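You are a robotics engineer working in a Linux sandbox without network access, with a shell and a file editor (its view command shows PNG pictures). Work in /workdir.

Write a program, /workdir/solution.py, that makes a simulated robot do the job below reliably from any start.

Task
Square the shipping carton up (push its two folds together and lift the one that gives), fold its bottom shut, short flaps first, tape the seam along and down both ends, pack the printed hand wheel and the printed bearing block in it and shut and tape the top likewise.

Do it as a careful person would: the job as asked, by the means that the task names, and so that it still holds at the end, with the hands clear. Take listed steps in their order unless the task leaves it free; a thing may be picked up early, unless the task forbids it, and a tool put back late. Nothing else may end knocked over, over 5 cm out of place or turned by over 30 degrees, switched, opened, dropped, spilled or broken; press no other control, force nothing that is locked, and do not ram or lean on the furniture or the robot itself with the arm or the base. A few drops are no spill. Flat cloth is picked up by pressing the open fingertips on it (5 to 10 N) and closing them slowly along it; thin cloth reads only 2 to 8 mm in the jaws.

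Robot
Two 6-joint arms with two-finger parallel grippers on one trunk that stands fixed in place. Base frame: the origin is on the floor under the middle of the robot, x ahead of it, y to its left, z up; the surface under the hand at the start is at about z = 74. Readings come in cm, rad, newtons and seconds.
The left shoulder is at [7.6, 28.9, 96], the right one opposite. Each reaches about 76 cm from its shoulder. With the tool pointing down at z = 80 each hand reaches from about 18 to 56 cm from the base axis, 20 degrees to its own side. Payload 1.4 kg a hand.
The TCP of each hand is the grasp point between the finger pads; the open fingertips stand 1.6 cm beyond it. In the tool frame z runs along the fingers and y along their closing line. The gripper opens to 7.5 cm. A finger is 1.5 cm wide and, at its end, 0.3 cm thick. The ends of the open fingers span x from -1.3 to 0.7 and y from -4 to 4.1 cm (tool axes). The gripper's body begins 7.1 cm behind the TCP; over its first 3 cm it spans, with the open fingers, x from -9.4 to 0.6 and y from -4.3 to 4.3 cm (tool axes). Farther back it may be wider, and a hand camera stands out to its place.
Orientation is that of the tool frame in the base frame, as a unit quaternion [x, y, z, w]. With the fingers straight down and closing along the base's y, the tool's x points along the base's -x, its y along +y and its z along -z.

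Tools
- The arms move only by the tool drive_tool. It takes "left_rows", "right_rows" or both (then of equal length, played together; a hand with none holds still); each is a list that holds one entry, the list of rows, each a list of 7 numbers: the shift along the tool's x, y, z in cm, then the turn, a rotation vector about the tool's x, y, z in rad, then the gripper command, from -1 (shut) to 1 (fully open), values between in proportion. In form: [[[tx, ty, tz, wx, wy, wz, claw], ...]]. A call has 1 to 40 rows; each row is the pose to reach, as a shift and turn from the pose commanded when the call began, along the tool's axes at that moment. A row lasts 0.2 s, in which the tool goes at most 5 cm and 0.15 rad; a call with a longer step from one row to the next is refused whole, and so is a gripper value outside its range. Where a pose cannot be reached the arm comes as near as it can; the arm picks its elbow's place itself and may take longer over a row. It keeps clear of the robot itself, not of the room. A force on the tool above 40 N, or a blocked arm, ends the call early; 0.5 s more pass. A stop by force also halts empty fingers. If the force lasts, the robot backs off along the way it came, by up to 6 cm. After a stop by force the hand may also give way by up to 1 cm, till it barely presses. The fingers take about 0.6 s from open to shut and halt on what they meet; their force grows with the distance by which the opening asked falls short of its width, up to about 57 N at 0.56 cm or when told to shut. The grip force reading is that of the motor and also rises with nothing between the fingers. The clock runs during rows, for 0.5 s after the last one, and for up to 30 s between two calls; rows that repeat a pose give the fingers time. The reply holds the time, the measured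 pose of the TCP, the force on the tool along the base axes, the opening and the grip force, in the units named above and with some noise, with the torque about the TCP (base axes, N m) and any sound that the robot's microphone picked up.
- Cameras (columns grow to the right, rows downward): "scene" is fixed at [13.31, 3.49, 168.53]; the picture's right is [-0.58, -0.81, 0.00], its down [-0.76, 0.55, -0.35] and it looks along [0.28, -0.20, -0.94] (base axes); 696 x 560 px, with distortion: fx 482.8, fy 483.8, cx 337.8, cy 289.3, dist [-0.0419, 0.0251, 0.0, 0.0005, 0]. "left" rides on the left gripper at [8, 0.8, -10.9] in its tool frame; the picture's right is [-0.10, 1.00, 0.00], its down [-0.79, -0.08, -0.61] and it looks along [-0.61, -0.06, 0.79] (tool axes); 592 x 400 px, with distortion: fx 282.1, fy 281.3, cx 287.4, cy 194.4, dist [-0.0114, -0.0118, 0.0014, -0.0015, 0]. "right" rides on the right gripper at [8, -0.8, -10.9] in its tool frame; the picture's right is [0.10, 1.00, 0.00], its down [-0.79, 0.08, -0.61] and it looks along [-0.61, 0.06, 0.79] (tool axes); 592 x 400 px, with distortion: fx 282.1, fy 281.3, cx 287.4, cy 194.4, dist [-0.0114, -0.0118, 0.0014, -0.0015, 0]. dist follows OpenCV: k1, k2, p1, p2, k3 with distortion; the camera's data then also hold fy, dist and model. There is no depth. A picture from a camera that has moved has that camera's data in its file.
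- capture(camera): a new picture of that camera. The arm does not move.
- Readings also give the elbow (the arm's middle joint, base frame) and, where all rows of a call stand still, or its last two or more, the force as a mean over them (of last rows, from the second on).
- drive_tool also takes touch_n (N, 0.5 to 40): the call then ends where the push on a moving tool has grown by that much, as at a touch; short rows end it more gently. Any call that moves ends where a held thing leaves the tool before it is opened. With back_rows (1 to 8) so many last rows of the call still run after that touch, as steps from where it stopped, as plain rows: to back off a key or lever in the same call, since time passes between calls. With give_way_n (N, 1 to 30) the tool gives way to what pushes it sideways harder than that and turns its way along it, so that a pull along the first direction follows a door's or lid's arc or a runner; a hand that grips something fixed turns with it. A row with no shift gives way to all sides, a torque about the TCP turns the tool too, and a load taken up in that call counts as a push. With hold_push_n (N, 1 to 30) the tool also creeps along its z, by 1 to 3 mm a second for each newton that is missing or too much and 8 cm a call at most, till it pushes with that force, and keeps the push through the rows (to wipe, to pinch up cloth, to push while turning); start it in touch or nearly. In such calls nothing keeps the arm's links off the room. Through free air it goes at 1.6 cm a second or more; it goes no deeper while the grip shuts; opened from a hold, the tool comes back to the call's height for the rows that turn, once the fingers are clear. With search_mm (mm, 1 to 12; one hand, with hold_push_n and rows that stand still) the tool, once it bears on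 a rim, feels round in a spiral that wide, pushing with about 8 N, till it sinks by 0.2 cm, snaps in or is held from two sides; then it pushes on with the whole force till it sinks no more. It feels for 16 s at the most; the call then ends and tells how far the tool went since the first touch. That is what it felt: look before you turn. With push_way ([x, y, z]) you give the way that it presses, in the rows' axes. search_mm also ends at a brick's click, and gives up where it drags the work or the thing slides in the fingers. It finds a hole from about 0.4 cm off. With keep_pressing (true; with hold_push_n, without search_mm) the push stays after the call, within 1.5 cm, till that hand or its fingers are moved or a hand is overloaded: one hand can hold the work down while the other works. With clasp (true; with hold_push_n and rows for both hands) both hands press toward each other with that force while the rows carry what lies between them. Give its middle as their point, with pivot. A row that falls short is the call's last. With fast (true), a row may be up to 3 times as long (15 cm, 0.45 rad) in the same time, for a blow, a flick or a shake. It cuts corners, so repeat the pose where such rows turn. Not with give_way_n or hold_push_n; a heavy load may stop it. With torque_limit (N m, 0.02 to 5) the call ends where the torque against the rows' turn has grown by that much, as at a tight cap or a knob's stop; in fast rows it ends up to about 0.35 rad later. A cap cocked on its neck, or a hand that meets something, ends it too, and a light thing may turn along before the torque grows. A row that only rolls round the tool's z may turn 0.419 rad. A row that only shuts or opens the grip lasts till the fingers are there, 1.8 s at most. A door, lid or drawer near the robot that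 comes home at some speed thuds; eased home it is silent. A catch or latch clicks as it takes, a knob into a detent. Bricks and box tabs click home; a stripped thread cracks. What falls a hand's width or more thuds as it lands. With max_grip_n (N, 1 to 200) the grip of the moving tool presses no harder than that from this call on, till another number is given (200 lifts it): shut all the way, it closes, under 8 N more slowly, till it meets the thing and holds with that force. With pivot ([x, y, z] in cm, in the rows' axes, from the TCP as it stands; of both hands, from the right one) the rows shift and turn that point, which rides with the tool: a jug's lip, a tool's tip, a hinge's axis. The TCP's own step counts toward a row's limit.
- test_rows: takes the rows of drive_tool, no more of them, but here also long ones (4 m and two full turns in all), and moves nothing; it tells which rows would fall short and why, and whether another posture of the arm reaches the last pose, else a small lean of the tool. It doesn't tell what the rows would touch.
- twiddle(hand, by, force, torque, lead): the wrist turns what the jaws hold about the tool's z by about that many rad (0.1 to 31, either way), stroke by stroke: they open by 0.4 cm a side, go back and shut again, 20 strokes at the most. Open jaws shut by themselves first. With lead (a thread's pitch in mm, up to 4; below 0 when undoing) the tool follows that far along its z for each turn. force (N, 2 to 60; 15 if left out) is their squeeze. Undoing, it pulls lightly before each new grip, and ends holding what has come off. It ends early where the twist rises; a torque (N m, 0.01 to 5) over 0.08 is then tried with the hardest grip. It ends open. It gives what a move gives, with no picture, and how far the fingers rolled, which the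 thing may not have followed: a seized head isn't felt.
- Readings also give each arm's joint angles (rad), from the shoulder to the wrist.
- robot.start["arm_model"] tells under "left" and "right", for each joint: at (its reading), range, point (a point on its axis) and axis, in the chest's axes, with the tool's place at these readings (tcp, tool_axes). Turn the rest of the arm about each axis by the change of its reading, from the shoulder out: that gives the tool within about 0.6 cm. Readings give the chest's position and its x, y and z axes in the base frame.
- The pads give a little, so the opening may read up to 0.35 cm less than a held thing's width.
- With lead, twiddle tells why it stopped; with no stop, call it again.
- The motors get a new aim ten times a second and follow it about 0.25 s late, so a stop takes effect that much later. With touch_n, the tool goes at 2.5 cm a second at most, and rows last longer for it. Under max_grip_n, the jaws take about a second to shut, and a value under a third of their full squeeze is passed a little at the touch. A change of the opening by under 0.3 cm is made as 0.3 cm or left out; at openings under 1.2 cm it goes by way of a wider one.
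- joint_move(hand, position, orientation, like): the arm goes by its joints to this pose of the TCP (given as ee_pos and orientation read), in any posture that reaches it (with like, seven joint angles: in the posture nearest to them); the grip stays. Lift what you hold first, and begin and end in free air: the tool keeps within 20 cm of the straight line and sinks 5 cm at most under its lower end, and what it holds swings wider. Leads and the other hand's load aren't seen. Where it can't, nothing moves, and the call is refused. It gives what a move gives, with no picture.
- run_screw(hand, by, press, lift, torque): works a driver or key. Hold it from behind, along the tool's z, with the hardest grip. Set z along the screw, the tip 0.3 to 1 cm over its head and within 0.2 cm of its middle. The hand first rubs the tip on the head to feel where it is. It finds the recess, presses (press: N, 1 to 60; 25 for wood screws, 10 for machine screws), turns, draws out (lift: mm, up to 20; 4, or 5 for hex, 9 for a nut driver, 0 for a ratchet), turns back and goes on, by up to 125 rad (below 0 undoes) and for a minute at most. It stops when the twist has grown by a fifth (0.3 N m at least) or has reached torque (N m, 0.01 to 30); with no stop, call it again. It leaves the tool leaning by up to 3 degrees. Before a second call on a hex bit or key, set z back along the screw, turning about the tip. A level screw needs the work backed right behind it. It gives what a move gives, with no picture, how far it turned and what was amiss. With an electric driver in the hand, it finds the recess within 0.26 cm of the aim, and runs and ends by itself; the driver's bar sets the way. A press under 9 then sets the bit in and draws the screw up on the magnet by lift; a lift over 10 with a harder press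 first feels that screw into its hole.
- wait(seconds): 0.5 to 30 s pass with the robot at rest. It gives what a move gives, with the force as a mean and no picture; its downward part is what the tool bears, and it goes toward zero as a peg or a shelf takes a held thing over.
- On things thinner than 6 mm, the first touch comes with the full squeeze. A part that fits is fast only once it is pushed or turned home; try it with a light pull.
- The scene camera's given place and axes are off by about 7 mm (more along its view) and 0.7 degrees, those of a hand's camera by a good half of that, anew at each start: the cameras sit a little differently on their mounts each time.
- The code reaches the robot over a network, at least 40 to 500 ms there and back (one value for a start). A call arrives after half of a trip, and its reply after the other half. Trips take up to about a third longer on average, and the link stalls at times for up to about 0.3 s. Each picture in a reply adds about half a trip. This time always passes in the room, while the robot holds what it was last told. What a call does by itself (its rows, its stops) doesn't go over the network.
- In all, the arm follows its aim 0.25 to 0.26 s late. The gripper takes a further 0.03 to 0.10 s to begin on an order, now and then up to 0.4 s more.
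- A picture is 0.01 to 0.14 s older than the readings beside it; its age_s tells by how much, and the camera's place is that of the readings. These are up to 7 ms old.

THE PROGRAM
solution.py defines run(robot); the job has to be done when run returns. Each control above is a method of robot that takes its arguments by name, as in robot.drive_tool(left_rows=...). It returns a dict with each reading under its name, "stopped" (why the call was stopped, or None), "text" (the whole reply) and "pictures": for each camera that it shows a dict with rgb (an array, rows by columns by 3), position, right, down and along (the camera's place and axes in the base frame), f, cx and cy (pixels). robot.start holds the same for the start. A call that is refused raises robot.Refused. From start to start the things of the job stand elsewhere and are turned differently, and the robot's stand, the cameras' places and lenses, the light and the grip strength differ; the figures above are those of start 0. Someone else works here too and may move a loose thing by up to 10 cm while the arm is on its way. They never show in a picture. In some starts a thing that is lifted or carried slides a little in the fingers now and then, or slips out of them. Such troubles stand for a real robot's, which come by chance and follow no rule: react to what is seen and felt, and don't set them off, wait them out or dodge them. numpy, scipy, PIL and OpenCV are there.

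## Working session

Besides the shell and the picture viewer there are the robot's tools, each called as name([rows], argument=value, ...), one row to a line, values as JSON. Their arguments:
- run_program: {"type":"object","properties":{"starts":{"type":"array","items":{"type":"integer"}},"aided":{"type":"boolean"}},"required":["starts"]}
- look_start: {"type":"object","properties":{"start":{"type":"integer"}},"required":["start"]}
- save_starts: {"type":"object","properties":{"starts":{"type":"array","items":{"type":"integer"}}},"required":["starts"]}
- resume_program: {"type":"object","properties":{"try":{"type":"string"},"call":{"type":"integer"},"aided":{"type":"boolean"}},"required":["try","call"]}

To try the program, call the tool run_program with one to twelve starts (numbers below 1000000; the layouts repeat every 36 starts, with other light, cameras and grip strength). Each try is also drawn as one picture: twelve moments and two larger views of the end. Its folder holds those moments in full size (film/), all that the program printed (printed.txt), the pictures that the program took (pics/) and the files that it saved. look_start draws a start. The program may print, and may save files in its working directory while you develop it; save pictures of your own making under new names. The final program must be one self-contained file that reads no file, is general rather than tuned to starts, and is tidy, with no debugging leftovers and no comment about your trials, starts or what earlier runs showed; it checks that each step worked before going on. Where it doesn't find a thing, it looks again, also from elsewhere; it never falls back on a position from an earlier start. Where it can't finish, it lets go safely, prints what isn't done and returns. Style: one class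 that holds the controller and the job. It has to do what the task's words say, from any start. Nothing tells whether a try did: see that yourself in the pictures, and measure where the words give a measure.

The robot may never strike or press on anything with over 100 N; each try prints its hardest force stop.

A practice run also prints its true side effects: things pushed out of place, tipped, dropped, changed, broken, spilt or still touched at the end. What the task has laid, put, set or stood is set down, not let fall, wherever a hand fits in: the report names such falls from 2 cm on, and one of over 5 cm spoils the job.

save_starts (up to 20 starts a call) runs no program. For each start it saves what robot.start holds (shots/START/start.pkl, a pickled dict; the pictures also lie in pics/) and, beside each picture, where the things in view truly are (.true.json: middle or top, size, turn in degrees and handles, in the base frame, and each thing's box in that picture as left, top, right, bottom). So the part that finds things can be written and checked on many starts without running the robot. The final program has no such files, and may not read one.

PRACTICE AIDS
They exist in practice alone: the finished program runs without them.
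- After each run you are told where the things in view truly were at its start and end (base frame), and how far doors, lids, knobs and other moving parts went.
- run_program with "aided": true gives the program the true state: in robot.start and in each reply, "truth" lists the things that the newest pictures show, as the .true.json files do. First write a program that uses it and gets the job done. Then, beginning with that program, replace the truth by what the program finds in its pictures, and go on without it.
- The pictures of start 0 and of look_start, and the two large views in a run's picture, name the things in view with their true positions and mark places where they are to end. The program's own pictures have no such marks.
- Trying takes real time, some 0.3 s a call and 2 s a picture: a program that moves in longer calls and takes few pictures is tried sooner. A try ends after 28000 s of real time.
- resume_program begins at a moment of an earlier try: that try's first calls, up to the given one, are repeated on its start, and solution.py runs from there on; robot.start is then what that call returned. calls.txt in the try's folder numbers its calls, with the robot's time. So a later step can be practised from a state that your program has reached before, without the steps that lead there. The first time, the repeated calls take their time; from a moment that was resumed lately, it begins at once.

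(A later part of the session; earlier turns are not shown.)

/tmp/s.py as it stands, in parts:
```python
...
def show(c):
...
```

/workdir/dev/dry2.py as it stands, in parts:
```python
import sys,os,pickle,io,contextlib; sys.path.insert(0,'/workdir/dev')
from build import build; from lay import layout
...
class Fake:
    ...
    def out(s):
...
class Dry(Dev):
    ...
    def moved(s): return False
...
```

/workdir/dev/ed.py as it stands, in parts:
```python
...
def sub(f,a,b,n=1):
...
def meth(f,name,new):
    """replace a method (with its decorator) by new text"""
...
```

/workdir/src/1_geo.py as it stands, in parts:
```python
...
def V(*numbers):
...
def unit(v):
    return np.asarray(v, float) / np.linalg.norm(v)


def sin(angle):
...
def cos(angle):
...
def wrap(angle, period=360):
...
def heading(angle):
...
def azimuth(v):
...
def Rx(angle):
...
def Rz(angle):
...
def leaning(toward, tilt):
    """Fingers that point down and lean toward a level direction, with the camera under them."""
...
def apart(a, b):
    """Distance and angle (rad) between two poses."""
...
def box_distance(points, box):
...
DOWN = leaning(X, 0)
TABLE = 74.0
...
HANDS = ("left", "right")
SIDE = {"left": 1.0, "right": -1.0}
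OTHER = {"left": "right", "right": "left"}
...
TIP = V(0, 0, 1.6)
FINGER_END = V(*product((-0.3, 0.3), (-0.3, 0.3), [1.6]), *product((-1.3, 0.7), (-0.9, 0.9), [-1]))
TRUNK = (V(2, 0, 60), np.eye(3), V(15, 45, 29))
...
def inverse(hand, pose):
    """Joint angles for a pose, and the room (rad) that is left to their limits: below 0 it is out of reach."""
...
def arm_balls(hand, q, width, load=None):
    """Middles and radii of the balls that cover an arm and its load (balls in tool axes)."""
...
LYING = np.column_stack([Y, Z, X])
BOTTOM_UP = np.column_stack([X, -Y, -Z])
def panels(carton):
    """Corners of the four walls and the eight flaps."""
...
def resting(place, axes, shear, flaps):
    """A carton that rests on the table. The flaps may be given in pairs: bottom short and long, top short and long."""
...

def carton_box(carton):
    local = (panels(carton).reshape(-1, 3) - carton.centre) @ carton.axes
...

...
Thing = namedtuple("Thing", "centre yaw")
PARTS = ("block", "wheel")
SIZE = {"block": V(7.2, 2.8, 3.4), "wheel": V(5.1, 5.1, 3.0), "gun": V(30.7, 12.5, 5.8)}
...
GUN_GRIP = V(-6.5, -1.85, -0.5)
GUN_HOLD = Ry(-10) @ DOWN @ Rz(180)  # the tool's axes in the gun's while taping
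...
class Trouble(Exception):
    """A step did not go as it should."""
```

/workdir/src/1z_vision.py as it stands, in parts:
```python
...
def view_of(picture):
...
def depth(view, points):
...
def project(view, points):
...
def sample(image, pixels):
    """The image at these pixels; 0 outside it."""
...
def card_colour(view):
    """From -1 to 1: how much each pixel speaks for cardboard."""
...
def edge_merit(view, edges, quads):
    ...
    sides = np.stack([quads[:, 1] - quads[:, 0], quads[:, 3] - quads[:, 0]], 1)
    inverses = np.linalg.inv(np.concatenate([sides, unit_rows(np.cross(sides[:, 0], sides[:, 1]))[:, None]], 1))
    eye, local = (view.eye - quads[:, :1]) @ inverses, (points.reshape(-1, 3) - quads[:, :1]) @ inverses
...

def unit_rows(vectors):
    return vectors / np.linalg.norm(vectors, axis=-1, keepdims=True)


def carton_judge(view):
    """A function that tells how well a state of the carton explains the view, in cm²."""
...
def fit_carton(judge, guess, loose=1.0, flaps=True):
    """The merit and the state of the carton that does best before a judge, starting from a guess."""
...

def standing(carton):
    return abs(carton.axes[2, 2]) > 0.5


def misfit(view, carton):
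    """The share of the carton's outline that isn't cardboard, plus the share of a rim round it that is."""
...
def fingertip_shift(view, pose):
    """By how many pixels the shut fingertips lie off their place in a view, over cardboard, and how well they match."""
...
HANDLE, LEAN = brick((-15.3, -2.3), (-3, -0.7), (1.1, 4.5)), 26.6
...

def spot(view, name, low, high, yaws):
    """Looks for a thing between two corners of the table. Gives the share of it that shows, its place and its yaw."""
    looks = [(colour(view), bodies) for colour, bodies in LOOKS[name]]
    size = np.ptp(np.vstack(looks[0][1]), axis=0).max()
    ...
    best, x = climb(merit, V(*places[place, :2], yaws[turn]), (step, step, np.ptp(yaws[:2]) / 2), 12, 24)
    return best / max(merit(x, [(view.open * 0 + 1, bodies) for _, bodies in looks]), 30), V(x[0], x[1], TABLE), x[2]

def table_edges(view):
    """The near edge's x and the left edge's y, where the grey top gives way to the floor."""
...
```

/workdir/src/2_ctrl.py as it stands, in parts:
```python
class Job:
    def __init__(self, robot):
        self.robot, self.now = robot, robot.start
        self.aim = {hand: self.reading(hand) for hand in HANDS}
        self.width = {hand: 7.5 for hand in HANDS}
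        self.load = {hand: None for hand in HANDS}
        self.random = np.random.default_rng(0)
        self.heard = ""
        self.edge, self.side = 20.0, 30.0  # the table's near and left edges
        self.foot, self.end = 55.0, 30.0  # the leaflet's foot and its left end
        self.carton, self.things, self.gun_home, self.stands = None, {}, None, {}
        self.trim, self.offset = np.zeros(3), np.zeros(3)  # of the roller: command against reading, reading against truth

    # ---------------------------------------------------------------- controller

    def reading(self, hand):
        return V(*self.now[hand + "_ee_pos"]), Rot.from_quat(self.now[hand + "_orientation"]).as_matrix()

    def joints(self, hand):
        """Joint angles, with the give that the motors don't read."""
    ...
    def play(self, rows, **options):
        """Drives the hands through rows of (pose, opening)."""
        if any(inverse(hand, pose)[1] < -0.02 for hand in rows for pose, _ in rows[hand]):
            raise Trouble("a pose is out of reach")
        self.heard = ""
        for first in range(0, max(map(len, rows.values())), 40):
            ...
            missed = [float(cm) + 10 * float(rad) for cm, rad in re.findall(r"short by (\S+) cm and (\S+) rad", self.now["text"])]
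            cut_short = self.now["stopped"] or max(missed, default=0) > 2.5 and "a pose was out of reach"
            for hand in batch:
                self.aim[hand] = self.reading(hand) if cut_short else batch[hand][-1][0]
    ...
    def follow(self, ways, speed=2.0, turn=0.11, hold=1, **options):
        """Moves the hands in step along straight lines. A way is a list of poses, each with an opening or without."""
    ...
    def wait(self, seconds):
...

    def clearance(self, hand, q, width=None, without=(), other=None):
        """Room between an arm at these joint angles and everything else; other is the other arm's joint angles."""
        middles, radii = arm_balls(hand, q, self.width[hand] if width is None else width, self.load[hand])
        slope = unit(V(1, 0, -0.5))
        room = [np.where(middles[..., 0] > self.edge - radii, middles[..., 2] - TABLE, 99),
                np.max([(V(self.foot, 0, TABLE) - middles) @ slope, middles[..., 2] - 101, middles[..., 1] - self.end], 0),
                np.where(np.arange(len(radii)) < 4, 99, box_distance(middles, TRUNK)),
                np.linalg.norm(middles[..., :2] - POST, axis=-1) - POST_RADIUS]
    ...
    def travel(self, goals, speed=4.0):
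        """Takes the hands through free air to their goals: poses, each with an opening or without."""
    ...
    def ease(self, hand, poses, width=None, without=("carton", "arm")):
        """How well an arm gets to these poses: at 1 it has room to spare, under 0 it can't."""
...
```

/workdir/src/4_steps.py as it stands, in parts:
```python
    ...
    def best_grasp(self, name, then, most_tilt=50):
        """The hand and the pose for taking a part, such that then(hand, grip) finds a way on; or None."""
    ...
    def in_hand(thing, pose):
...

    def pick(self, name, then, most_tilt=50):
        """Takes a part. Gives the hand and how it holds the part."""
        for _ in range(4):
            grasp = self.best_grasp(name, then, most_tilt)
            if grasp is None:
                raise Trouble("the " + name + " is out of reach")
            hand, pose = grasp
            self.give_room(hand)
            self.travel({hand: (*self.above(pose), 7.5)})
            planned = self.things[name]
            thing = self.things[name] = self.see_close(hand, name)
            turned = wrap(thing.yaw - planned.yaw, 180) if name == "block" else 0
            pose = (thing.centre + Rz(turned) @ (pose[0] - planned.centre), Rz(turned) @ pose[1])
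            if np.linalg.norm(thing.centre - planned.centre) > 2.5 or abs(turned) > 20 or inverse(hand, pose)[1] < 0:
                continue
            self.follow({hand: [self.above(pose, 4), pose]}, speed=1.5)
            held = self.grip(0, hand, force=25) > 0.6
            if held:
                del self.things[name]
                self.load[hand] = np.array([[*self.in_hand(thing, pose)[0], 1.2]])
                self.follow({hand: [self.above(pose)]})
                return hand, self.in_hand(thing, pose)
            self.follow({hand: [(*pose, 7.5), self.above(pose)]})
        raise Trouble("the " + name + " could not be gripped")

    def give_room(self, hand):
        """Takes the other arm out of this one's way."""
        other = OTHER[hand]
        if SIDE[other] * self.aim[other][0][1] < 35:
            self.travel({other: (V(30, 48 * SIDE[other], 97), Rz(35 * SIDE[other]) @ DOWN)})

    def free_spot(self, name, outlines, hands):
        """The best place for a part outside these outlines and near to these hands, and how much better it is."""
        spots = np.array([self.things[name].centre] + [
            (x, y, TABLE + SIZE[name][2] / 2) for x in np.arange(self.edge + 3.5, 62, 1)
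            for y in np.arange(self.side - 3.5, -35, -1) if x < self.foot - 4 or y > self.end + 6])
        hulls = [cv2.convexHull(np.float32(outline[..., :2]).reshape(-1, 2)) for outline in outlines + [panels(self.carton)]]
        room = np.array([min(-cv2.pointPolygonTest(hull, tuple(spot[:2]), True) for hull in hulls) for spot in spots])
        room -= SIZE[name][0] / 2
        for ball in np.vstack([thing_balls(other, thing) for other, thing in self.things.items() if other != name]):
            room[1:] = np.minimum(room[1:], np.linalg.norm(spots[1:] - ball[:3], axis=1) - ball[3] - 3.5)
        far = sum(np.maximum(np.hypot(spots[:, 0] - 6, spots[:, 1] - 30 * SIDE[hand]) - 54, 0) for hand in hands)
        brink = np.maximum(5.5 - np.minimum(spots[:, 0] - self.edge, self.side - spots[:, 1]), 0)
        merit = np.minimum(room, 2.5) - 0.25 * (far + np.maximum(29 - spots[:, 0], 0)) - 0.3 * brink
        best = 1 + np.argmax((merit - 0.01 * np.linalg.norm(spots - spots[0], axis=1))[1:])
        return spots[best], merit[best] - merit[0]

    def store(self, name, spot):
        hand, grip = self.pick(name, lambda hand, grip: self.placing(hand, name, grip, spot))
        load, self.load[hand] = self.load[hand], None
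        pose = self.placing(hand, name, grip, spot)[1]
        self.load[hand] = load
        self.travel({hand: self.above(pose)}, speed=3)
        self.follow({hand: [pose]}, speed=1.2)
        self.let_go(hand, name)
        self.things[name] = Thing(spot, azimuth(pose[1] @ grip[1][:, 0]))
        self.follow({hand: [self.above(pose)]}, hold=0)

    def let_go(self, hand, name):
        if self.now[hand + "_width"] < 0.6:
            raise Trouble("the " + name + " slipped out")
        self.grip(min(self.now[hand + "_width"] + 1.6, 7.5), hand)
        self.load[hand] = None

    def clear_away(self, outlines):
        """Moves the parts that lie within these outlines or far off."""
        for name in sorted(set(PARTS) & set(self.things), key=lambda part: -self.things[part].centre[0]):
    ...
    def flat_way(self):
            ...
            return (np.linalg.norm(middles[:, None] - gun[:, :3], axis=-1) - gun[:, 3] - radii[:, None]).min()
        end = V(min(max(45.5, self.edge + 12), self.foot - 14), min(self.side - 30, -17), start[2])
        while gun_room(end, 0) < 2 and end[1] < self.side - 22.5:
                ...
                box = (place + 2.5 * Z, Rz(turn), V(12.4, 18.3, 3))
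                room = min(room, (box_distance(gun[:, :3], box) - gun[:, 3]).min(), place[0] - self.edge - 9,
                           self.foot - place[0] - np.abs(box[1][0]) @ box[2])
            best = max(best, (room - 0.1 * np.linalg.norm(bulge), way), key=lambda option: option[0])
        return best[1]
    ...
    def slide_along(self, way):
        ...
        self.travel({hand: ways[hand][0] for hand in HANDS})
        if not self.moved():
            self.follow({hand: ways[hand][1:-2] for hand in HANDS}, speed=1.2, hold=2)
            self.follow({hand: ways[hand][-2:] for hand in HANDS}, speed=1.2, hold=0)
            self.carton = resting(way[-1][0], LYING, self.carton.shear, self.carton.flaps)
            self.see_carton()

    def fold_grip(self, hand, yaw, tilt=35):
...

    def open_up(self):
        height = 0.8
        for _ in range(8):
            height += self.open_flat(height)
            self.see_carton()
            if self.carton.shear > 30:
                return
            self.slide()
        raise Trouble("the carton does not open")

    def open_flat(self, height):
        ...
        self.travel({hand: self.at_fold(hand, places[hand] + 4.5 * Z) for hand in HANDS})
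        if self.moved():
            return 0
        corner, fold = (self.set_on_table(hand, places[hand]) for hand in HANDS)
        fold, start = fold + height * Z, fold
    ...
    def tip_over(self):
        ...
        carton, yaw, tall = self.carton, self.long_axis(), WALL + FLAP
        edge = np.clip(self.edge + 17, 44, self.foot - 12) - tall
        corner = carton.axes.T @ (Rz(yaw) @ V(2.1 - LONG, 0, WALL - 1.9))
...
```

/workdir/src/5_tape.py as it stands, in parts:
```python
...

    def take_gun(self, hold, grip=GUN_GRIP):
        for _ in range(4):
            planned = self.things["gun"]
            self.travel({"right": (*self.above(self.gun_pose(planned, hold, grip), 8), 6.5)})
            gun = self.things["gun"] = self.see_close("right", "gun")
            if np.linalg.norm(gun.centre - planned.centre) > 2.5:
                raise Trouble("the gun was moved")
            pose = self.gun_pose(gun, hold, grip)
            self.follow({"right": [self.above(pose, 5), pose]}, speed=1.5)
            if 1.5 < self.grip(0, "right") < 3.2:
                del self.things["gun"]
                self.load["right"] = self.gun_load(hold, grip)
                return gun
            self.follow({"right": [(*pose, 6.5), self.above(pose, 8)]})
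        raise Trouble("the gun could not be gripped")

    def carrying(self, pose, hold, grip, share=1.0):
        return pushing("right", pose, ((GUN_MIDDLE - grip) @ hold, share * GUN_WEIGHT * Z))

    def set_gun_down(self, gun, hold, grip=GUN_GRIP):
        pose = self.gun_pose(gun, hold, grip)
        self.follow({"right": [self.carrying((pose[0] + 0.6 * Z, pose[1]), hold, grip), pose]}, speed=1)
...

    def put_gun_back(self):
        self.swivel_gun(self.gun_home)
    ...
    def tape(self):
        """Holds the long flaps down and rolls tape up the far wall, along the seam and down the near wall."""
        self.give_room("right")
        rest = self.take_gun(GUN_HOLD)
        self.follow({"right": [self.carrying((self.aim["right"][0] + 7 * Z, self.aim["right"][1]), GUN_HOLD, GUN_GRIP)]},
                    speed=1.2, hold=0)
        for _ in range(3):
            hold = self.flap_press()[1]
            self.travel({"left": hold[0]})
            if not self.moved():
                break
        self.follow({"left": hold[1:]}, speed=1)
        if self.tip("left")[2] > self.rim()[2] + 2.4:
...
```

```bash
cd /workdir && cp -r src /tmp/src_088 && cat > src/3_see.py <<'EOF'
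    # ---------------------------------------------------------------- seeing

    def capture(self, camera):
        """A view by a camera, set right as far as that is known, with the arms blanked out."""
        self.now = {**self.now, **self.robot.capture(camera=camera)}
        view = view_of(self.now["pictures"][camera])
        if camera == "scene":
            view = view._replace(lens=view.lens + self.lens_error)
        else:
            (read, read_axes), (place, axes) = self.reading(camera), self.pose(camera)
            view = view._replace(eye=place + axes @ read_axes.T @ (view.eye - read), axes=axes @ read_axes.T @ view.axes)
        for hand in set(HANDS) - {camera}:
            middles, radii = arm_balls(hand, self.joints(hand), self.width[hand], self.load[hand])
            for pixel, distance, radius in zip(project(view, middles), depth(view, middles), radii + 1):
                if distance > radius and np.abs(pixel).max() < 3000:
                    cv2.circle(view.open, tuple(np.int32(pixel)), int(radius * view.lens[0] / distance), 0, -1)
        return view

    def sight(self, hand, q, targets):
        """Room between an arm and the scene camera's lines of sight to the targets."""
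        middles, radii = arm_balls(hand, q, self.width[hand], self.load[hand])
        offset = middles - self.eye
        along = np.maximum(offset @ unit(targets - self.eye).T, 0)
        return (np.sqrt(np.maximum((offset ** 2).sum(-1)[..., None] - along ** 2, 0)).min(-1) - radii).min(-1)

    def look(self, targets):
        """Takes the arms out of the scene camera's view of the targets and gives that view."""
        goals = {}
        for hand in HANDS:
            now = self.joints(hand)
            if self.sight(hand, now, targets) > 1.5:
                continue
            poses = [(V(6, 30 * SIDE[hand], height) + reach * heading(SIDE[hand] * swing),
                      Rz(SIDE[hand] * swing) @ leaning(X, tilt))
                     for swing, reach, height, tilt in product(range(-15, 106, 15), (24, 32, 42), (86, 98), (0, 30))]
            poses = [pose for pose in poses if inverse(hand, pose)[1] > 0.1]
            q = np.array([inverse(hand, pose)[0] for pose in poses])
            merit = (np.minimum(self.sight(hand, q, targets), 4) + 10 * np.minimum(self.clearance(hand, q, without=("arm",)) - 4, 0)
                     - np.abs(q - now).max(1) - 0.3 * np.abs(q - now).sum(1))
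            if np.abs(q - now).max(1)[np.argmax(merit)] > 0.1:
                goals[hand] = poses[np.argmax(merit)]
        if goals:
            self.travel(goals)
        return self.capture("scene")

    def views(self, targets):
        """One view of the targets after another: by the scene camera, then by the hands' cameras from several places."""
        yield self.look(targets)
        places = [(hand, V(6, 30 * SIDE[hand], 102) + 28 * heading(swing), swing) for hand, swing in product(HANDS, (0, -35, 35))]
        for hand, place, swing in sorted(places, key=lambda at: np.linalg.norm(at[1] + 20 * heading(at[2]) - targets.mean(0))):
            if self.ease(hand, [(place, Rz(swing) @ DOWN)], 7.5, ("arm",)) == 1:
                self.give_room(hand)
                self.travel({hand: (place, Rz(swing) @ DOWN, 7.5)})
                yield self.capture("scene")
                yield self.capture(hand)

    def survey(self):
        """Finds the table's edges and the things on it, and sets the scene camera right by the fingertips."""
        self.carton, self.things = None, {}
        table = V(*product((28, 45, 62), range(-62, 26, 12), [TABLE]))
        for view in self.views(table):
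            if self.see_table(view):
                break
        else:
            raise Trouble("the carton or the leaflet is not to be seen")
        self.calibrate()
        if not self.see_table(self.look(table)):
            self.see_carton()
        self.find_missing()
        self.gun_home = self.things["gun"]
        self.plan_stands()

    def see_table(self, view):
        """Reads the whole layout from one view. Tells whether the flat carton and the leaflet show in it."""
        share, place, yaw = spot(view, "flat carton", (25, -50), (68, 20), range(-90, 90, 10))
        if share < 0.6:
            return False
        judge = carton_judge(view)
        carton = max((fit_carton(judge, resting(place, Rz(yaw + flip) @ LYING, 2, (0, 0, 0, 0)), 0.4) for flip in (0, 180)),
                     key=lambda fit: fit[0])[1]
        share, place, yaw = spot(blanked(view, carton), "leaflet", (carton.centre[0] + 8, -50), (95, 20), range(-16, 17, 8))
        if share < 0.3:
            return False
        self.carton, self.seen, self.leaflet = carton, carton, Thing(place - X, yaw - 2)
        self.things = {name: thing for name in SIZE if (thing := self.locate(view, name))}
        places = np.array([thing.centre for thing in self.things.values()] + [carton.centre + V(-9, 12, 0)])
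        edge, side = table_edges(view)
        self.edge, self.side = min(edge, places[:, 0].min() - 2), max(side, places[:, 1].max() + 2)
        return True

    def calibrate(self):
        """Holds shut fingertips over the flat carton, across the scene camera's line of sight, and sees how far off they show."""
        options, shifts = [], []
        for hand, aside, way, tilt in product(HANDS, (6, 0, -6), range(-90, 91, 15), (30, 42, 55)):
            behind = self.carton.centre + aside * self.carton.axes[:, 0]
            ray, R = unit(behind - self.eye), leaning(heading(way), tilt)
            tip = behind + ray * 6 / ray[2]
            q, reach = inverse(hand, (tip - R @ TIP, R))
            if reach > 0.15 and self.clearance(hand, q, 0, ("arm",)) > 2:
                room = self.sight(hand, q, tip[None] + 3 * unit(R[:, 2] - ray * (ray @ R[:, 2])))
                options.append((min(room, 2) - 3 * max(R[:, 2] @ ray, 0.35) - np.linalg.norm(tip[:2] - (43, -10)) / 100, hand, tip, R))
        for _ in range(min(4, len(options))):
            _, hand, tip, R = max(options, key=lambda option: option[0])
            options = [(merit - 0.4 * (other == hand) * (apart((tip, R), pose)[1] < 0.2), other, *pose) for merit, other, *pose in options]
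            self.give_room(hand)
            self.travel({hand: (tip - R @ TIP, R, 0)})
            self.grip(0, hand)
            view = self.capture("scene")
            shift, match = fingertip_shift(view._replace(open=np.ones_like(view.open)), self.pose(hand))
            near = [other for other in shifts if np.linalg.norm(other - shift) < 0.9 * view.lens[0] / depth(view, tip)]
            if match > 0.65 and near:
                self.lens_error = self.lens_error + V(0, 0, *np.mean(near + [shift], 0))
                return
            shifts += [shift] * (match > 0.65)
        raise Trouble("the fingertips don't show in the scene camera")

    def locate(self, view, name, near=None, least=0.5):
        """A part or the gun as it shows in a view, anywhere on the table or near a place; or None."""
        low, high = ((16, -80 if name == "gun" else -50), (82, 36)) if near is None else (near - 12, near + 12)
        share, place, yaw = spot(view, name, low, high, YAWS[name])
        return Thing(place + SIZE[name][2] / 2 * Z, yaw) if share > least else None

    def find_missing(self):
        """Looks for the loose things whose places are not known. A part may have fallen into the carton."""
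        for name in sorted(set(SIZE) - set(self.things) - self.packed):
            targets = V(*product((28, 45, 62), range(-64, -15, 12) if name == "gun" else range(-22, 27, 12), [TABLE]))
            thing = next(filter(None, (self.locate(view, name) for view in self.views(targets))), None)
            if thing is None:
                raise Trouble("the " + name + " is not to be seen")
            if name in PARTS and self.top_is_up() and box_distance(thing.centre + Z, carton_box(self.carton)) < 0:
                self.packed.add(name)
            else:
                self.things[name] = thing

    def see_close(self, hand, name):
        """Looks at a thing with the hand that is about to take it."""
        known = self.things.pop(name)
        thing = self.locate(self.capture(hand), name, known.centre, 0.3)
        if thing is None:
            raise Trouble("the " + name + " is gone")
        turned = wrap(thing.yaw - known.yaw, 360 if name == "gun" else 180) * (name != "wheel")
        shift = thing.centre - known.centre
        off = np.linalg.norm(shift + (Rz(known.yaw + turned) - Rz(known.yaw)) @ GUN_GRIP * (name == "gun"))
        if off > 2.5 or abs(turned) > 20:
            self.things[name] = thing
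            raise Trouble("the " + name + " was moved")
        trust = np.interp(max(off, abs(turned) / 7), (1.2, 2.5), (0.35, 0.8))
        self.things[name] = Thing(known.centre + trust * shift, known.yaw + trust * turned)
        return self.things[name]

    def see_carton(self):
        """Sees how the carton lies now, starting from how it should, and where the other things are. Gives the view."""
        for view in self.views(np.vstack([panels(self.carton), panels(self.seen)]).reshape(-1, 3)):
            judge = carton_judge(view)
            merit, carton = fit_carton(judge, self.carton, 1.3)
            for limit, guesses in ((0.08, lambda: [self.seen]), (0.2, lambda: tumbled(view, judge, self.seen))):
                for guess in guesses() if misfit(view, carton) > limit else []:
                    merit, carton = max((merit + 20, carton), fit_carton(judge, guess, 2), key=lambda fit: fit[0])
                    merit = judge(carton)
            if misfit(view, carton) < 0.25 and sample(view.open, project(view, panels(carton))).mean() > 0.6:
                self.carton = self.seen = carton
                for name, thing in self.things.items():
                    self.things[name] = self.locate(blanked(view, carton), name, thing.centre, 0.62) or thing
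                return view
        raise Trouble("the carton is not to be seen")

    def check_carton(self):
        """Makes sure that the carton was not moved while the hands came to it."""
        judge = carton_judge(self.capture("scene"))
        merit, carton = fit_carton(judge, self.carton, 4, flaps=False)
        if merit > judge(self.carton) + 45 and apart(carton, self.carton)[0] > 2:
            self.carton = carton
            raise Trouble("the carton was moved")

EOF
cat > /tmp/e.py <<'EOF'
exec(open('/workdir/dev/ed.py').read())
G='src/1_geo.py'; W='src/1z_vision.py'; C='src/2_ctrl.py'; S='src/4_steps.py'; T='src/5_tape.py'
sub(G,'return np.asarray(v, float) / np.linalg.norm(v)','return np.asarray(v, float) / np.linalg.norm(v, axis=-1, keepdims=True)')
sub(G,'*product((-0.3, 0.3), (-0.3, 0.3), [1.6]), *product((-1.3, 0.7), (-0.9, 0.9), [-1]))','*product((-0.4, 0.6), (-0.15, 0.15), [1.3]), *product((-2, 0.8), (-1.1, 1.1), [-1.5]))')
sub(G,'''def carton_box(''','''def standing(carton):
    return abs(carton.axes[2, 2]) > 0.5


def carton_box(''')
sub(W,'''def standing(carton):
    return abs(carton.axes[2, 2]) > 0.5


''','''def tumbled(view, judge, carton):
    """The three likeliest ways in which the carton may have come to lie after a fall. Small turns are preferred."""
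    places = V(*product(np.arange(-24, 25, 2), np.arange(-24, 25, 2), [0])) + carton.centre * V(1, 1, 0) + (TABLE + 8) * Z
    around = V(*product((-7, 0, 7), (-7, 0, 7), (-4, 4)))
    place = places[np.argmax(sample(card_colour(view), project(view, places[:, None] + around)).sum(1))]
    lying = [R @ spin for R in (LYING, Rx(180) @ LYING) for spin in (np.eye(3), Rz(carton.shear))]
    guesses = [resting(place[:2] + shift, Rz(yaw) @ R, carton.shear, carton.flaps)
               for R in [np.eye(3), BOTTOM_UP] + lying for yaw in range(0, 360, 20) for shift in product((-3, 0, 3), repeat=2)]
    return sorted(guesses, key=lambda guess: 15 * apart(guess, carton)[1] - judge(guess))[:3]


def blanked(view, carton):
    """The view without what the carton hides."""
    left = view.open.copy()
    for quad in project(view, panels(carton)):
        cv2.fillConvexPoly(left, np.int32(np.round(quad)), 0)
    return view._replace(open=cv2.erode(left, np.ones((3, 3))))


''')
sub(W,'''def unit_rows(vectors):
    return vectors / np.linalg.norm(vectors, axis=-1, keepdims=True)


''','')
sub(W,'unit_rows(','unit(')
sub(W,'''

def spot(''','''
YAWS = {"block": range(-90, 90, 20), "wheel": [0], "gun": range(-180, 180, 15)}


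def spot(''')
sub(W,'''    return best / max(merit(x, [(view.open * 0 + 1, bodies) for _, bodies in looks]), 30), V(x[0], x[1], TABLE), x[2]''',
'''    whole = sum(cv2.contourArea(cv2.convexHull(np.float32(project(view, V(x[0], x[1], TABLE) + body @ Rz(x[2]).T))))
                for _, bodies in looks for body in bodies)
    framed = merit(x, [(np.ones_like(view.open), bodies) for _, bodies in looks])
    return best / max(framed, 0.4 * whole, 30), V(x[0], x[1], TABLE), x[2]''')
# controller
meth(C,'__init__','''
    def __init__(self, robot):
        self.robot, self.now = robot, robot.start
        self.aim = {hand: self.reading(hand) for hand in HANDS}
        self.width = {hand: 7.5 for hand in HANDS}
        self.load = {hand: None for hand in HANDS}  # balls that cover what a hand holds
        self.put_down = {}  # for each hand that holds a thing, how to be rid of it
        self.random = np.random.default_rng(0)
        self.heard = ""
        self.eye, self.lens_error = V(*robot.start["pictures"]["scene"]["position"]), np.zeros(4)
        self.edge, self.side = 20.0, 30.0  # the table's near and left edges
        self.leaflet = Thing(V(57, 8, TABLE), 0)  # the middle of its foot
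        self.carton, self.seen = None, None  # as it should lie, and as it was last seen
        self.things, self.gun_home, self.stands = {}, None, {}
        self.packed, self.taped = set(), 0
        self.crease_height = 0.8  # of the flat carton's fold, for the fingertips
        self.trim, self.offset = np.zeros(3), np.zeros(3)  # of the roller: command against reading, reading against truth
''')
sub(C,'''        if any(inverse(hand, pose)[1] < -0.02 for hand in rows for pose, _ in rows[hand]):
            raise Trouble("a pose is out of reach")
''','''        if any(inverse(hand, pose)[1] < -0.12 for hand in rows for pose, _ in rows[hand]):
            raise Trouble("a pose is out of reach")
''')
sub(C,'''            cut_short = self.now["stopped"] or max(missed, default=0) > 2.5 and "a pose was out of reach"
''','''            blocked = max(missed, default=0) > 3 or "would meet" in self.now["text"]
            cut_short = self.now["stopped"] or blocked and "a pose was out of reach"
''')
sub(C,'''    def clearance(''','''    def foot(self, y):
        """How far out the table is free in front of the leaflet."""
        x, middle, _ = self.leaflet.centre
        return x - 1 - sin(self.leaflet.yaw) * np.clip(y - middle, -21, 21)

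    def clearance(''')
sub(C,'''        slope = unit(V(1, 0, -0.5))
        room = [np.where(middles[..., 0] > self.edge - radii, middles[..., 2] - TABLE, 99),
                np.max([(V(self.foot, 0, TABLE) - middles) @ slope, middles[..., 2] - 101, middles[..., 1] - self.end], 0),
''','''        x, y, z = np.moveaxis(middles, -1, 0)
        room = [np.where(x > self.edge - radii, z - TABLE, 99),
                np.max([(self.foot(y) - x) * cos(LEAN) + (z - TABLE) * sin(LEAN), z - 101, y - self.leaflet.centre[1] - 22], 0),
''')
open('/workdir/'+C,'a').write('''    def give_room(self, hand):
        """Takes the other arm out of this one's way."""
        other = OTHER[hand]
        if SIDE[other] * self.aim[other][0][1] < 35:
            self.travel({other: (V(30, 48 * SIDE[other], 97), Rz(35 * SIDE[other]) @ DOWN)})

    def withdraw(self, hand):
        """Draws a hand straight back from what it touches. Fingers leave the way they point, or upward."""
        p, R = self.reading(hand)
        self.aim[hand] = p, R
        if self.clearance(hand, self.joints(hand), without=("arm",)) > 1.5:
            return
        if self.load[hand] is None and self.now[hand + "_grasp_force"] > 5 and self.now[hand + "_width"] > 0.1:
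            self.grip(4, hand)
        ways = [unit(up * Z - R[:, 2]) for up in (0, 0.5, 1, 3)]
        if self.load[hand] is not None and len(self.load[hand]) > 1:
            ways = [Z] + [unit(heading(angle) + up * Z) for angle in range(0, 360, 45) for up in (0.2, 1)]
        options = []
        for way, length in product(ways, (4, 8, 12, 17)):
            solved = [inverse(hand, (p + share * length * way, R)) for share in (0.3, 0.6, 1)]
            if min(reach for _, reach in solved) > 0:
                room = np.minimum(self.clearance(hand, np.array([q for q, _ in solved])), 2)
                options.append((room @ (0.1, 0.1, 1) - length / 30, (p + length * way, R)))
        if options:
            self.follow({hand: [max(options, key=lambda option: option[0])[1]]}, speed=1.2)

''')
# steps
meth(S,'give_room','')
meth(S,'pick','''
    def pick(self, name, then, most_tilt=50):
        """Takes a part. Gives the hand and how it holds the part."""
        grasp = self.best_grasp(name, then, most_tilt)
        if grasp is None:
            raise Trouble("the " + name + " is out of reach")
        (hand, pose), planned = grasp, self.things[name]
        self.give_room(hand)
        self.travel({hand: (*self.above(pose), 7.5)})
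        thing = self.see_close(hand, name)
        turn = Rz(thing.yaw - planned.yaw)
        pose = (thing.centre + turn @ (pose[0] - planned.centre), turn @ pose[1])
        self.follow({hand: [self.above(pose, 4), pose]}, speed=1.5)
        del self.things[name]
        if self.grip(0, hand, force=25) < 0.6:
            self.follow({hand: [(*pose, 7.5), self.above(pose)]})
            raise Trouble("the fingers missed the " + name)
        grip = self.in_hand(thing, pose)
        self.load[hand] = np.array([[*grip[0], 1.2]])
        self.put_down[hand] = lambda: self.set_down(hand, name, grip, thing.centre)
        self.follow({hand: [self.above(pose)]})
        return hand, grip
''')
meth(S,'store','''
    def store(self, name, spot):
        hand, grip = self.pick(name, lambda hand, grip: self.placing(hand, name, grip, spot))
        self.set_down(hand, name, grip, spot)

    def set_down(self, hand, name, grip, spot):
        load, self.load[hand] = self.load[hand], None
        pose = self.placing(hand, name, grip, spot)[1]
        self.load[hand] = load
        self.travel({hand: self.above(pose)}, speed=3)
        self.follow({hand: [pose]}, speed=1.2)
        self.let_go(hand, name)
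        self.things[name] = Thing(spot, azimuth(pose[1] @ grip[1][:, 0]))
        self.follow({hand: [self.above(pose)]}, hold=0)
''')
sub(S,'''        self.load[hand] = None

    def clear_away''','''        self.load[hand] = None
        del self.put_down[hand]

    def clear_away''')
sub(S,'if x < self.foot - 4 or y > self.end + 6])','if x < self.foot(y) - 4 or y > self.leaflet.centre[1] + 28])')
sub(S,'''        self.let_go(hand, name)
        self.follow({hand: poses[1::-1]}, hold=0)
''','''        if apart(self.reading(hand), poses[2])[0] > 2.5:
            raise Trouble("the " + name + " does not go into the carton")
        self.let_go(hand, name)
        self.follow({hand: [poses[1], poses[0], (*poses[0], 7.5)]})
        if self.locate(self.capture(hand), name, self.carton.centre, 0.15):
            self.packed.add(name)
        self.find_missing()
''')
sub(S,'self.edge + 12), self.foot - 14)','self.edge + 12), self.foot(V(-30, 0)).min() - 14)')
sub(S,'''                room = min(room, (box_distance(gun[:, :3], box) - gun[:, 3]).min(), place[0] - self.edge - 9,
                           self.foot - place[0] - np.abs(box[1][0]) @ box[2])
''','''                corners = place + V(*product((-12.4, 12.4), (-18.3, 18.3), [0])) @ Rz(turn).T
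                room = min(room, (box_distance(gun[:, :3], box) - gun[:, 3]).min(), place[0] - self.edge - 9,
                           (self.foot(corners[:, 1]) - corners[:, 0]).min())
''')
meth(S,'slide','')
sub(S,'''        if not self.moved():
            self.follow({hand: ways[hand][1:-2] for hand in HANDS}, speed=1.2, hold=2)
            self.follow({hand: ways[hand][-2:] for hand in HANDS}, speed=1.2, hold=0)
            self.carton = resting(way[-1][0], LYING, self.carton.shear, self.carton.flaps)
            self.see_carton()
''','''        self.check_carton()
        self.follow({hand: ways[hand][1:-2] for hand in HANDS}, speed=1.2, hold=2)
        self.follow({hand: ways[hand][-2:] for hand in HANDS}, speed=1.2, hold=0)
        self.carton = resting(way[-1][0], LYING, self.carton.shear, self.carton.flaps)
''')
meth(S,'open_up','''
    def open_up(self):
        way = self.flat_way()
        self.make_room(way)
        if len(way) > 1:
            self.slide_along(way)
        else:
            self.crease_height += self.open_flat(self.crease_height)
''')
sub(S,'''        if self.moved():
            return 0
''','''        self.check_carton()
''')
import re
s=open('/workdir/'+S).read()
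s=re.sub(r"        if self.moved\(\):\n            return self\.\w+\(.*\)\n","        self.check_carton()\n",s)
s=s.replace("        self.see_carton()\n","")
s=s.replace("44, self.foot - 12)","44, self.foot(carton.centre[1] + V(-8, 8)).min() - 12)")
open('/workdir/'+S,'w').write(s)
meth(S,'bring','''
    def stands_at(self, place, yaw, leeway=1.0):
        return abs(wrap(yaw - self.long_axis(), 180)) < 4.5 * leeway and np.linalg.norm((place - self.rim())[:2]) < 1.8 * leeway
''')
meth(S,'square','')
# tape
meth(T,'take_gun','''
    def take_gun(self, hold, grip=GUN_GRIP):
        """Takes the gun by its handle. Gives the place where it lay."""
        self.travel({"right": (*self.above(self.gun_pose(self.things["gun"], hold, grip), 8), 6.5)})
        gun = self.see_close("right", "gun")
        pose = self.gun_pose(gun, hold, grip)
        self.follow({"right": [self.above(pose, 5), pose]}, speed=1.5)
        del self.things["gun"]
        if not 1.5 < self.grip(0, "right") < 3.2:
            self.follow({"right": [(*pose, 6.5), self.above(pose, 8)]})
            raise Trouble("the fingers missed the gun's handle")
        self.load["right"] = self.gun_load(hold, grip)
        self.put_down["right"] = lambda: self.bring_gun(gun, hold, grip)
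        return gun

    def bring_gun(self, goal, hold, grip=GUN_GRIP):
        self.give_room("right")
        pose = self.gun_pose(goal, hold, grip)
        self.travel({"right": self.carrying((pose[0] + 7 * Z, pose[1]), hold, grip)}, speed=2.5)
        self.set_gun_down(goal, hold, grip)
''')
sub(T,'''        gun = self.things["gun"]
        if self.taping_ease(gun) > 0.5:
            return
        handle''','''        gun = self.things["gun"]
        handle''')
meth(T,'put_gun_back','')
sub(T,'''        for _ in range(3):
            hold = self.flap_press()[1]
            self.travel({"left": hold[0]})
            if not self.moved():
                break
''','''        hold = self.flap_press()[1]
        self.travel({"left": hold[0]})
        self.check_carton()
''')
sub(T,'''        self.give_room("right")
        pose = self.gun_pose(rest, GUN_HOLD)
        self.travel({"right": self.carrying((pose[0] + 7 * Z, pose[1]), GUN_HOLD, GUN_GRIP)}, speed=2.5)
        self.set_gun_down(rest, GUN_HOLD)
        self.see_carton()
''','''        self.taped += 1
        self.bring_gun(rest, GUN_HOLD)
''')
meth(T,'steps','''
    def next_step(self):
        """What is to be done next, by what was last seen: its name, the action and how often it may be tried."""
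        carton, top = self.carton, self.taped > 0
        if not self.stands:
            return "find the things", self.survey, 3
        end, gun = "top" if top else "bottom", self.things["gun"]
        if self.taped == 2:
            if np.linalg.norm(gun.centre - self.gun_home.centre) > 2.5 or abs(wrap(gun.yaw - self.gun_home.yaw)) > 14:
                return "put the tape gun back", lambda: self.swivel_gun(self.gun_home), 5
            return None
        if not standing(carton):
            if carton.shear < 30:
                return "open the flat carton", self.open_up, 16
            return "stand the carton " + ("on its bottom" if top else "up"), self.stand_up, 4
        if top != self.top_is_up():
            return "turn the carton over", self.tip_over, 4 * top
        for name in PARTS:
            if top and name not in self.packed:
                return "pack the " + name, lambda: self.pack(name), 6
        long, short = carton.flaps[int(top), ::2].min(), carton.flaps[int(top), 1::2].min()
        if long < 35 and short < 70:
            if not top and (abs(carton.shear - 90) > 6 or short < 20):
                return "square the carton", self.twist, 5
            place = self.stands[top][0] if top else self.square_place()
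            if not self.stands_at(place, 90, 1 if top else 2):
                return "turn the carton for its short " + end + " flaps", lambda: self.turn(place, 90), 5
            return "fold the short " + end + " flaps", lambda: self.fold(0), 3
        if long < 35:
            if not self.stands_at(*self.stands[top]):
                return "turn the carton for its long " + end + " flaps", lambda: self.turn(*self.stands[top]), 5
            return "fold the long " + end + " flaps", lambda: self.fold(1), 3
        if self.taping_ease(gun) < 0.5:
            return "lay the gun ready for the " + end, self.ready_gun, 6
        return "tape the " + end, self.tape, 5

    def let_loose(self):
        """After a trouble: draws the hands back and sets down what they still hold."""
        self.wait(1)
        for hand in HANDS:
            if self.load[hand] is not None and self.now[hand + "_width"] < 0.6:
                self.load[hand] = None
                del self.put_down[hand]
        for hand in HANDS[::-1]:
            self.withdraw(hand)
        for put_down in list(self.put_down.values()):
            put_down()

    def attempt(self, *actions):
        """Runs the actions, up to the first trouble. Tells whether there was none."""
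        try:
            for action in actions:
                action()
            return True
        except (Trouble, self.robot.Refused) as trouble:
            self.trouble = str(trouble)
            return False

    def run(self):
        tries = {}
        while step := self.next_step():
            name, action, limit = step
            tries[name] = tries.get(name, 0) + 1
            checks = [self.see_carton, self.find_missing] if self.stands else []
            if tries[name] > limit or not (self.attempt(action, *checks) or any(
                    self.attempt(self.let_loose, *checks) for _ in range(3))):
                self.attempt(self.let_loose)
                print("Not done: could not", name, "nor do what comes after it. Last trouble:", self.trouble)
                return
        print("Done: the carton is packed and taped.")


def run(robot):
    Job(robot).run()
''')
sub(C,'''        self.heard = ""
        self.eye''','''        self.heard, self.trouble = "", "none"
        self.eye''')
EOF
python3 /tmp/e.py; tail -5 src/2_ctrl.py | head -3; head -3 src/3_see.py; grep -n "moved\|self.foot\b[^(]\|self.end\b" src/*.py; cat dev/dry2.py
```

```text
                room = np.minimum(self.clearance(hand, np.array([q for q, _ in solved])), 2)
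                options.append((room @ (0.1, 0.1, 1) - length / 30, (p + length * way, R)))
        if options:
    # ---------------------------------------------------------------- seeing

    def capture(self, camera):
src/1_geo.py:166:        moved = p + R @ point
src/1_geo.py:167:        q = q + (moved[1:] - moved[0]) @ force * 1e3 / STIFFNESS
src/3_see.py:146:            raise Trouble("the " + name + " was moved")
src/3_see.py:168:        """Makes sure that the carton was not moved while the hands came to it."""
src/3_see.py:173:            raise Trouble("the carton was moved")
import sys,os,pickle,io,contextlib; sys.path.insert(0,'/workdir/dev')
from build import build; from lay import layout
src=build([]); os.makedirs('/tmp/dry',exist_ok=True); os.chdir('/tmp/dry'); open('s.py','w').write(src); exec(compile(src,'/tmp/dry/s.py','exec'))
class Fake:
    Refused=Exception
    def __init__(s,k):
        st=pickle.load(open(f'/workdir/shots/{k}/start.pkl','rb')); s.p={h:(V(*st[h+'_ee_pos']),Rot.from_quat(st[h+'_orientation']).as_matrix()) for h in HANDS}; s.t=0
        s.start={**s.out(),'pictures':st['pictures']}
    def out(s):
        d=dict(time_s=round(s.t,1),stopped=None,text='',pictures=dict(left=None,right=None,scene=None))
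        for h in HANDS: d.update({h+'_ee_pos':s.p[h][0],h+'_orientation':Rot.from_matrix(s.p[h][1]).as_quat(),h+'_width':2.2,h+'_wrist_force':[0,-10,0]})
        return d
    def drive_tool(s,**k):
        for h in HANDS:
            if h+'_rows' in k:
                rows=np.array([[0]*7]+k[h+'_rows'][0]); assert np.linalg.norm(np.diff(rows[:,:3],axis=0),axis=1).max()<5
                Q=Rot.from_rotvec(rows[:,3:6]); assert (Q[:-1].inv()*Q[1:]).magnitude().max()<.15
                r=rows[-1]; p,M=s.p[h]; s.p[h]=(p+M@r[:3],M@Q[-1].as_matrix()); n=len(rows)
        s.t+=.2*n+.3; return s.out()
    def capture(s,**k): return s.out()
    def wait(s,seconds): s.t+=seconds; return s.out()
class Dry(Dev):
    def spy(s,*a): pass
    def note(s,*a): pass
    def survey(s):
        T=layout(s.no); s.look(np.array([(x,y,TABLE) for x in (28,45,62) for y in range(-62,26,12)]))
        c=true_carton(T,None) if s.no!=7 else resting((39.5,-10),Rz(91)@LYING,2,(0,0,0,0))
        s.carton=resting(c.centre,Rz(azimuth(c.axes[:,2]))@LYING,2,(0,0,0,0)); s.T=T
        for n in NAMES: s.things[n]=s.true_thing(n) or Thing(c.centre*V(1,1,0)+V(4,-31,76.9),8)
        s.gun_home=s.things['gun']; s.T={}
        key=min(CFG["edges"],key=lambda k:np.linalg.norm(V(*k)-np.r_[s.things["wheel"].centre[:2],s.things["block"].centre[:2]]))
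        s.edge,s.side=CFG["edges"][key]; lf=T.get("carton leaflet"); s.foot=lf["centre"][0]-10.5 if lf else max(s.edge+37,panels(s.carton)[...,0].max()+2)
        s.end=lf["centre"][1]+22 if lf else s.side-10
        for h in HANDS: s.show_fingers(h)
    def see_carton(s): s.look()
    def moved(s): return False
    def see_close(s,h,n): return s.things[n]
    def feel(s,place,pitch,toward,force=2.5): s.roll(place,pitch,force*toward,(0,0,0))
    def roll(s,place,pitch,force=(0,0,0),*a,**k): s.follow({"right":[s.roller_command(place,pitch,force)]}); s.last=place+(.5*Z if force[2]<-5 else 0)-(2*Z+1.5*X if place[0]<-11 and force[2]<-5 else 0); return True
    def roller(s): return s.last
    def tip(s,h): return super().tip(h)+(s.fake(h))
    def fake(s,h): return Y*(-SIDE[h]*.3*s.robot.n) if 0 else 0
    def set_on_table(s,h,p): s.follow({h:[s.at_fold(h,p)]}); return p
    def touch(s,h,g,force=3): s.follow({h:[between(s.aim[h],g,.6)]}); return True
    def free_spot(s,n,k,h):
        r=super().free_spot(n,k,h); s.k_=k+[panels(s.carton)]; return r
    def store(s,n,b):
        a=s.things[n].centre; super().store(n,b)
        room=min(-cv2.pointPolygonTest(cv2.convexHull(np.float32(o[...,:2]).reshape(-1,2)),tuple(b[:2]),True) for o in s.k_)-SIZE[n][0]/2
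        s.msg.append(f"{s.k}{n[0]}({a[0]:.0f},{a[1]:.0f})>({b[0]:.0f},{b[1]:.0f})r{room:.0f}")
    def play(s,rows,**o):
        for h in rows:
            q=[inverse(h,p) for p,_ in rows[h]]; m=min(r for _,r in q); i=np.argmin([r for _,r in q]); Q=np.array([x for x,_ in q])
            if m<-.5: print(s.tag,[(t.name,t.lineno) for t in traceback.extract_stack()[-5:-1]],np.degrees(Q[max(i-3,0):i+3]).round())
            if m<0:
                j=np.argmin(np.minimum(Q[i]-LOW,HIGH-Q[i])); s.bad(f"{h[0]}q{j+1 if min(Q[i,j]-LOW[j],HIGH[j]-Q[i,j])<=m+1e-9 else 'R'}",m,rows[h][i][0][0])
                rows[h]=[(forward(h,np.clip(x,LOW,HIGH)) if r<0 else p,w) for (p,w),(x,r) in zip(rows[h],q)]
            oq=np.array([inverse(OTHER[h],p)[0] for p,_ in rows[OTHER[h]]]) if OTHER[h] in rows else None
            ld=s.load[h]; M,rad=arm_balls(h,Q,rows[h][-1][1],ld)
            d=(box_distance(M,TRUNK)-rad)[:,4:].min()
            if d<-.3: s.bad(h[0]+"trunk",d,'')
            d=(np.max([(V(s.foot,0,TABLE)-M)@unit(V(1,0,-.5)),M[...,2]-101,M[...,1]-s.end,s.end-44-M[...,1]],0)-rad).min()
            if d<0: s.bad(h[0]+"leaf",d,'')
            d=(M[...,2]-rad-TABLE)[:,:CAMERA_BALL+1].min()
            if d<0.2: s.bad(h[0]+"table",d,'')
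            N,r2=arm_balls(OTHER[h],s.joints(OTHER[h]) if oq is None else oq,s.width[OTHER[h]],s.load[OTHER[h]])
            d=(np.linalg.norm(M[:,:,None]-N[...,None,:,:],axis=-1)-rad[:,None]-r2).min()
            if d<(-1.3 if s.tag=="tip over" else 0): s.bad("arms",d,'')
        try: super().play(rows,**o)
        except AssertionError: s.aim.update({h:rows[h][-1][0] for h in rows}); s.robot.r.p.update(s.aim); s.now=s.robot.r.out(); s.bad("jump",0,'')
    def route(s,h,a,b,o):
        t=time.time(); q=super().route(h,a,b,o); s.rt=getattr(s,'rt',0)+time.time()-t
        z=forward(h,q)[0][:,2]; c=s.clearance(h,q,other=o)
        if s.load[h] is not None and z.max()>max(z[0],z[-1])+4: s.bad(h[0]+"high",-z.max(),'')
        if c.min()<min(c[0],c[-1],2)-.7: s.bad(h[0]+"tight",c.min(),'')
        return q
    def bad(s,what,v,x):
        k=f"{s.k}{s.tag[:6]}:{what}"
        if v<=s.issues.get(k,(9,))[0]: s.issues[k]=(v,x)
    def open_up(s): s.open_flat(.7)
    def square(s): s.twist()
    def tip(s,h): return super().tip(h)
def one(k):
    CFG["last"]=int(os.environ.get("LAST",99))
    j=Dry(Fake(k)); j.no=k; j.issues={}; j.msg=[]
    with contextlib.redirect_stdout(io.StringIO()) as f: j.main()
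    return f"{k} rt{j.rt:.0f} {f.getvalue().strip()} "+" ".join(f"{a}={v:.2f}"+(f"{x.round()}" if VERB and len(x) else "") for a,(v,x) in j.issues.items())
VERB=len(sys.argv)>1 and len(sys.argv)<6
if __name__=="__main__":
    from multiprocessing import Pool
    with Pool(2) as p:
        for r in p.imap(one,[int(a) for a in sys.argv[1:]] or range(36)): print(r,flush=True)
```

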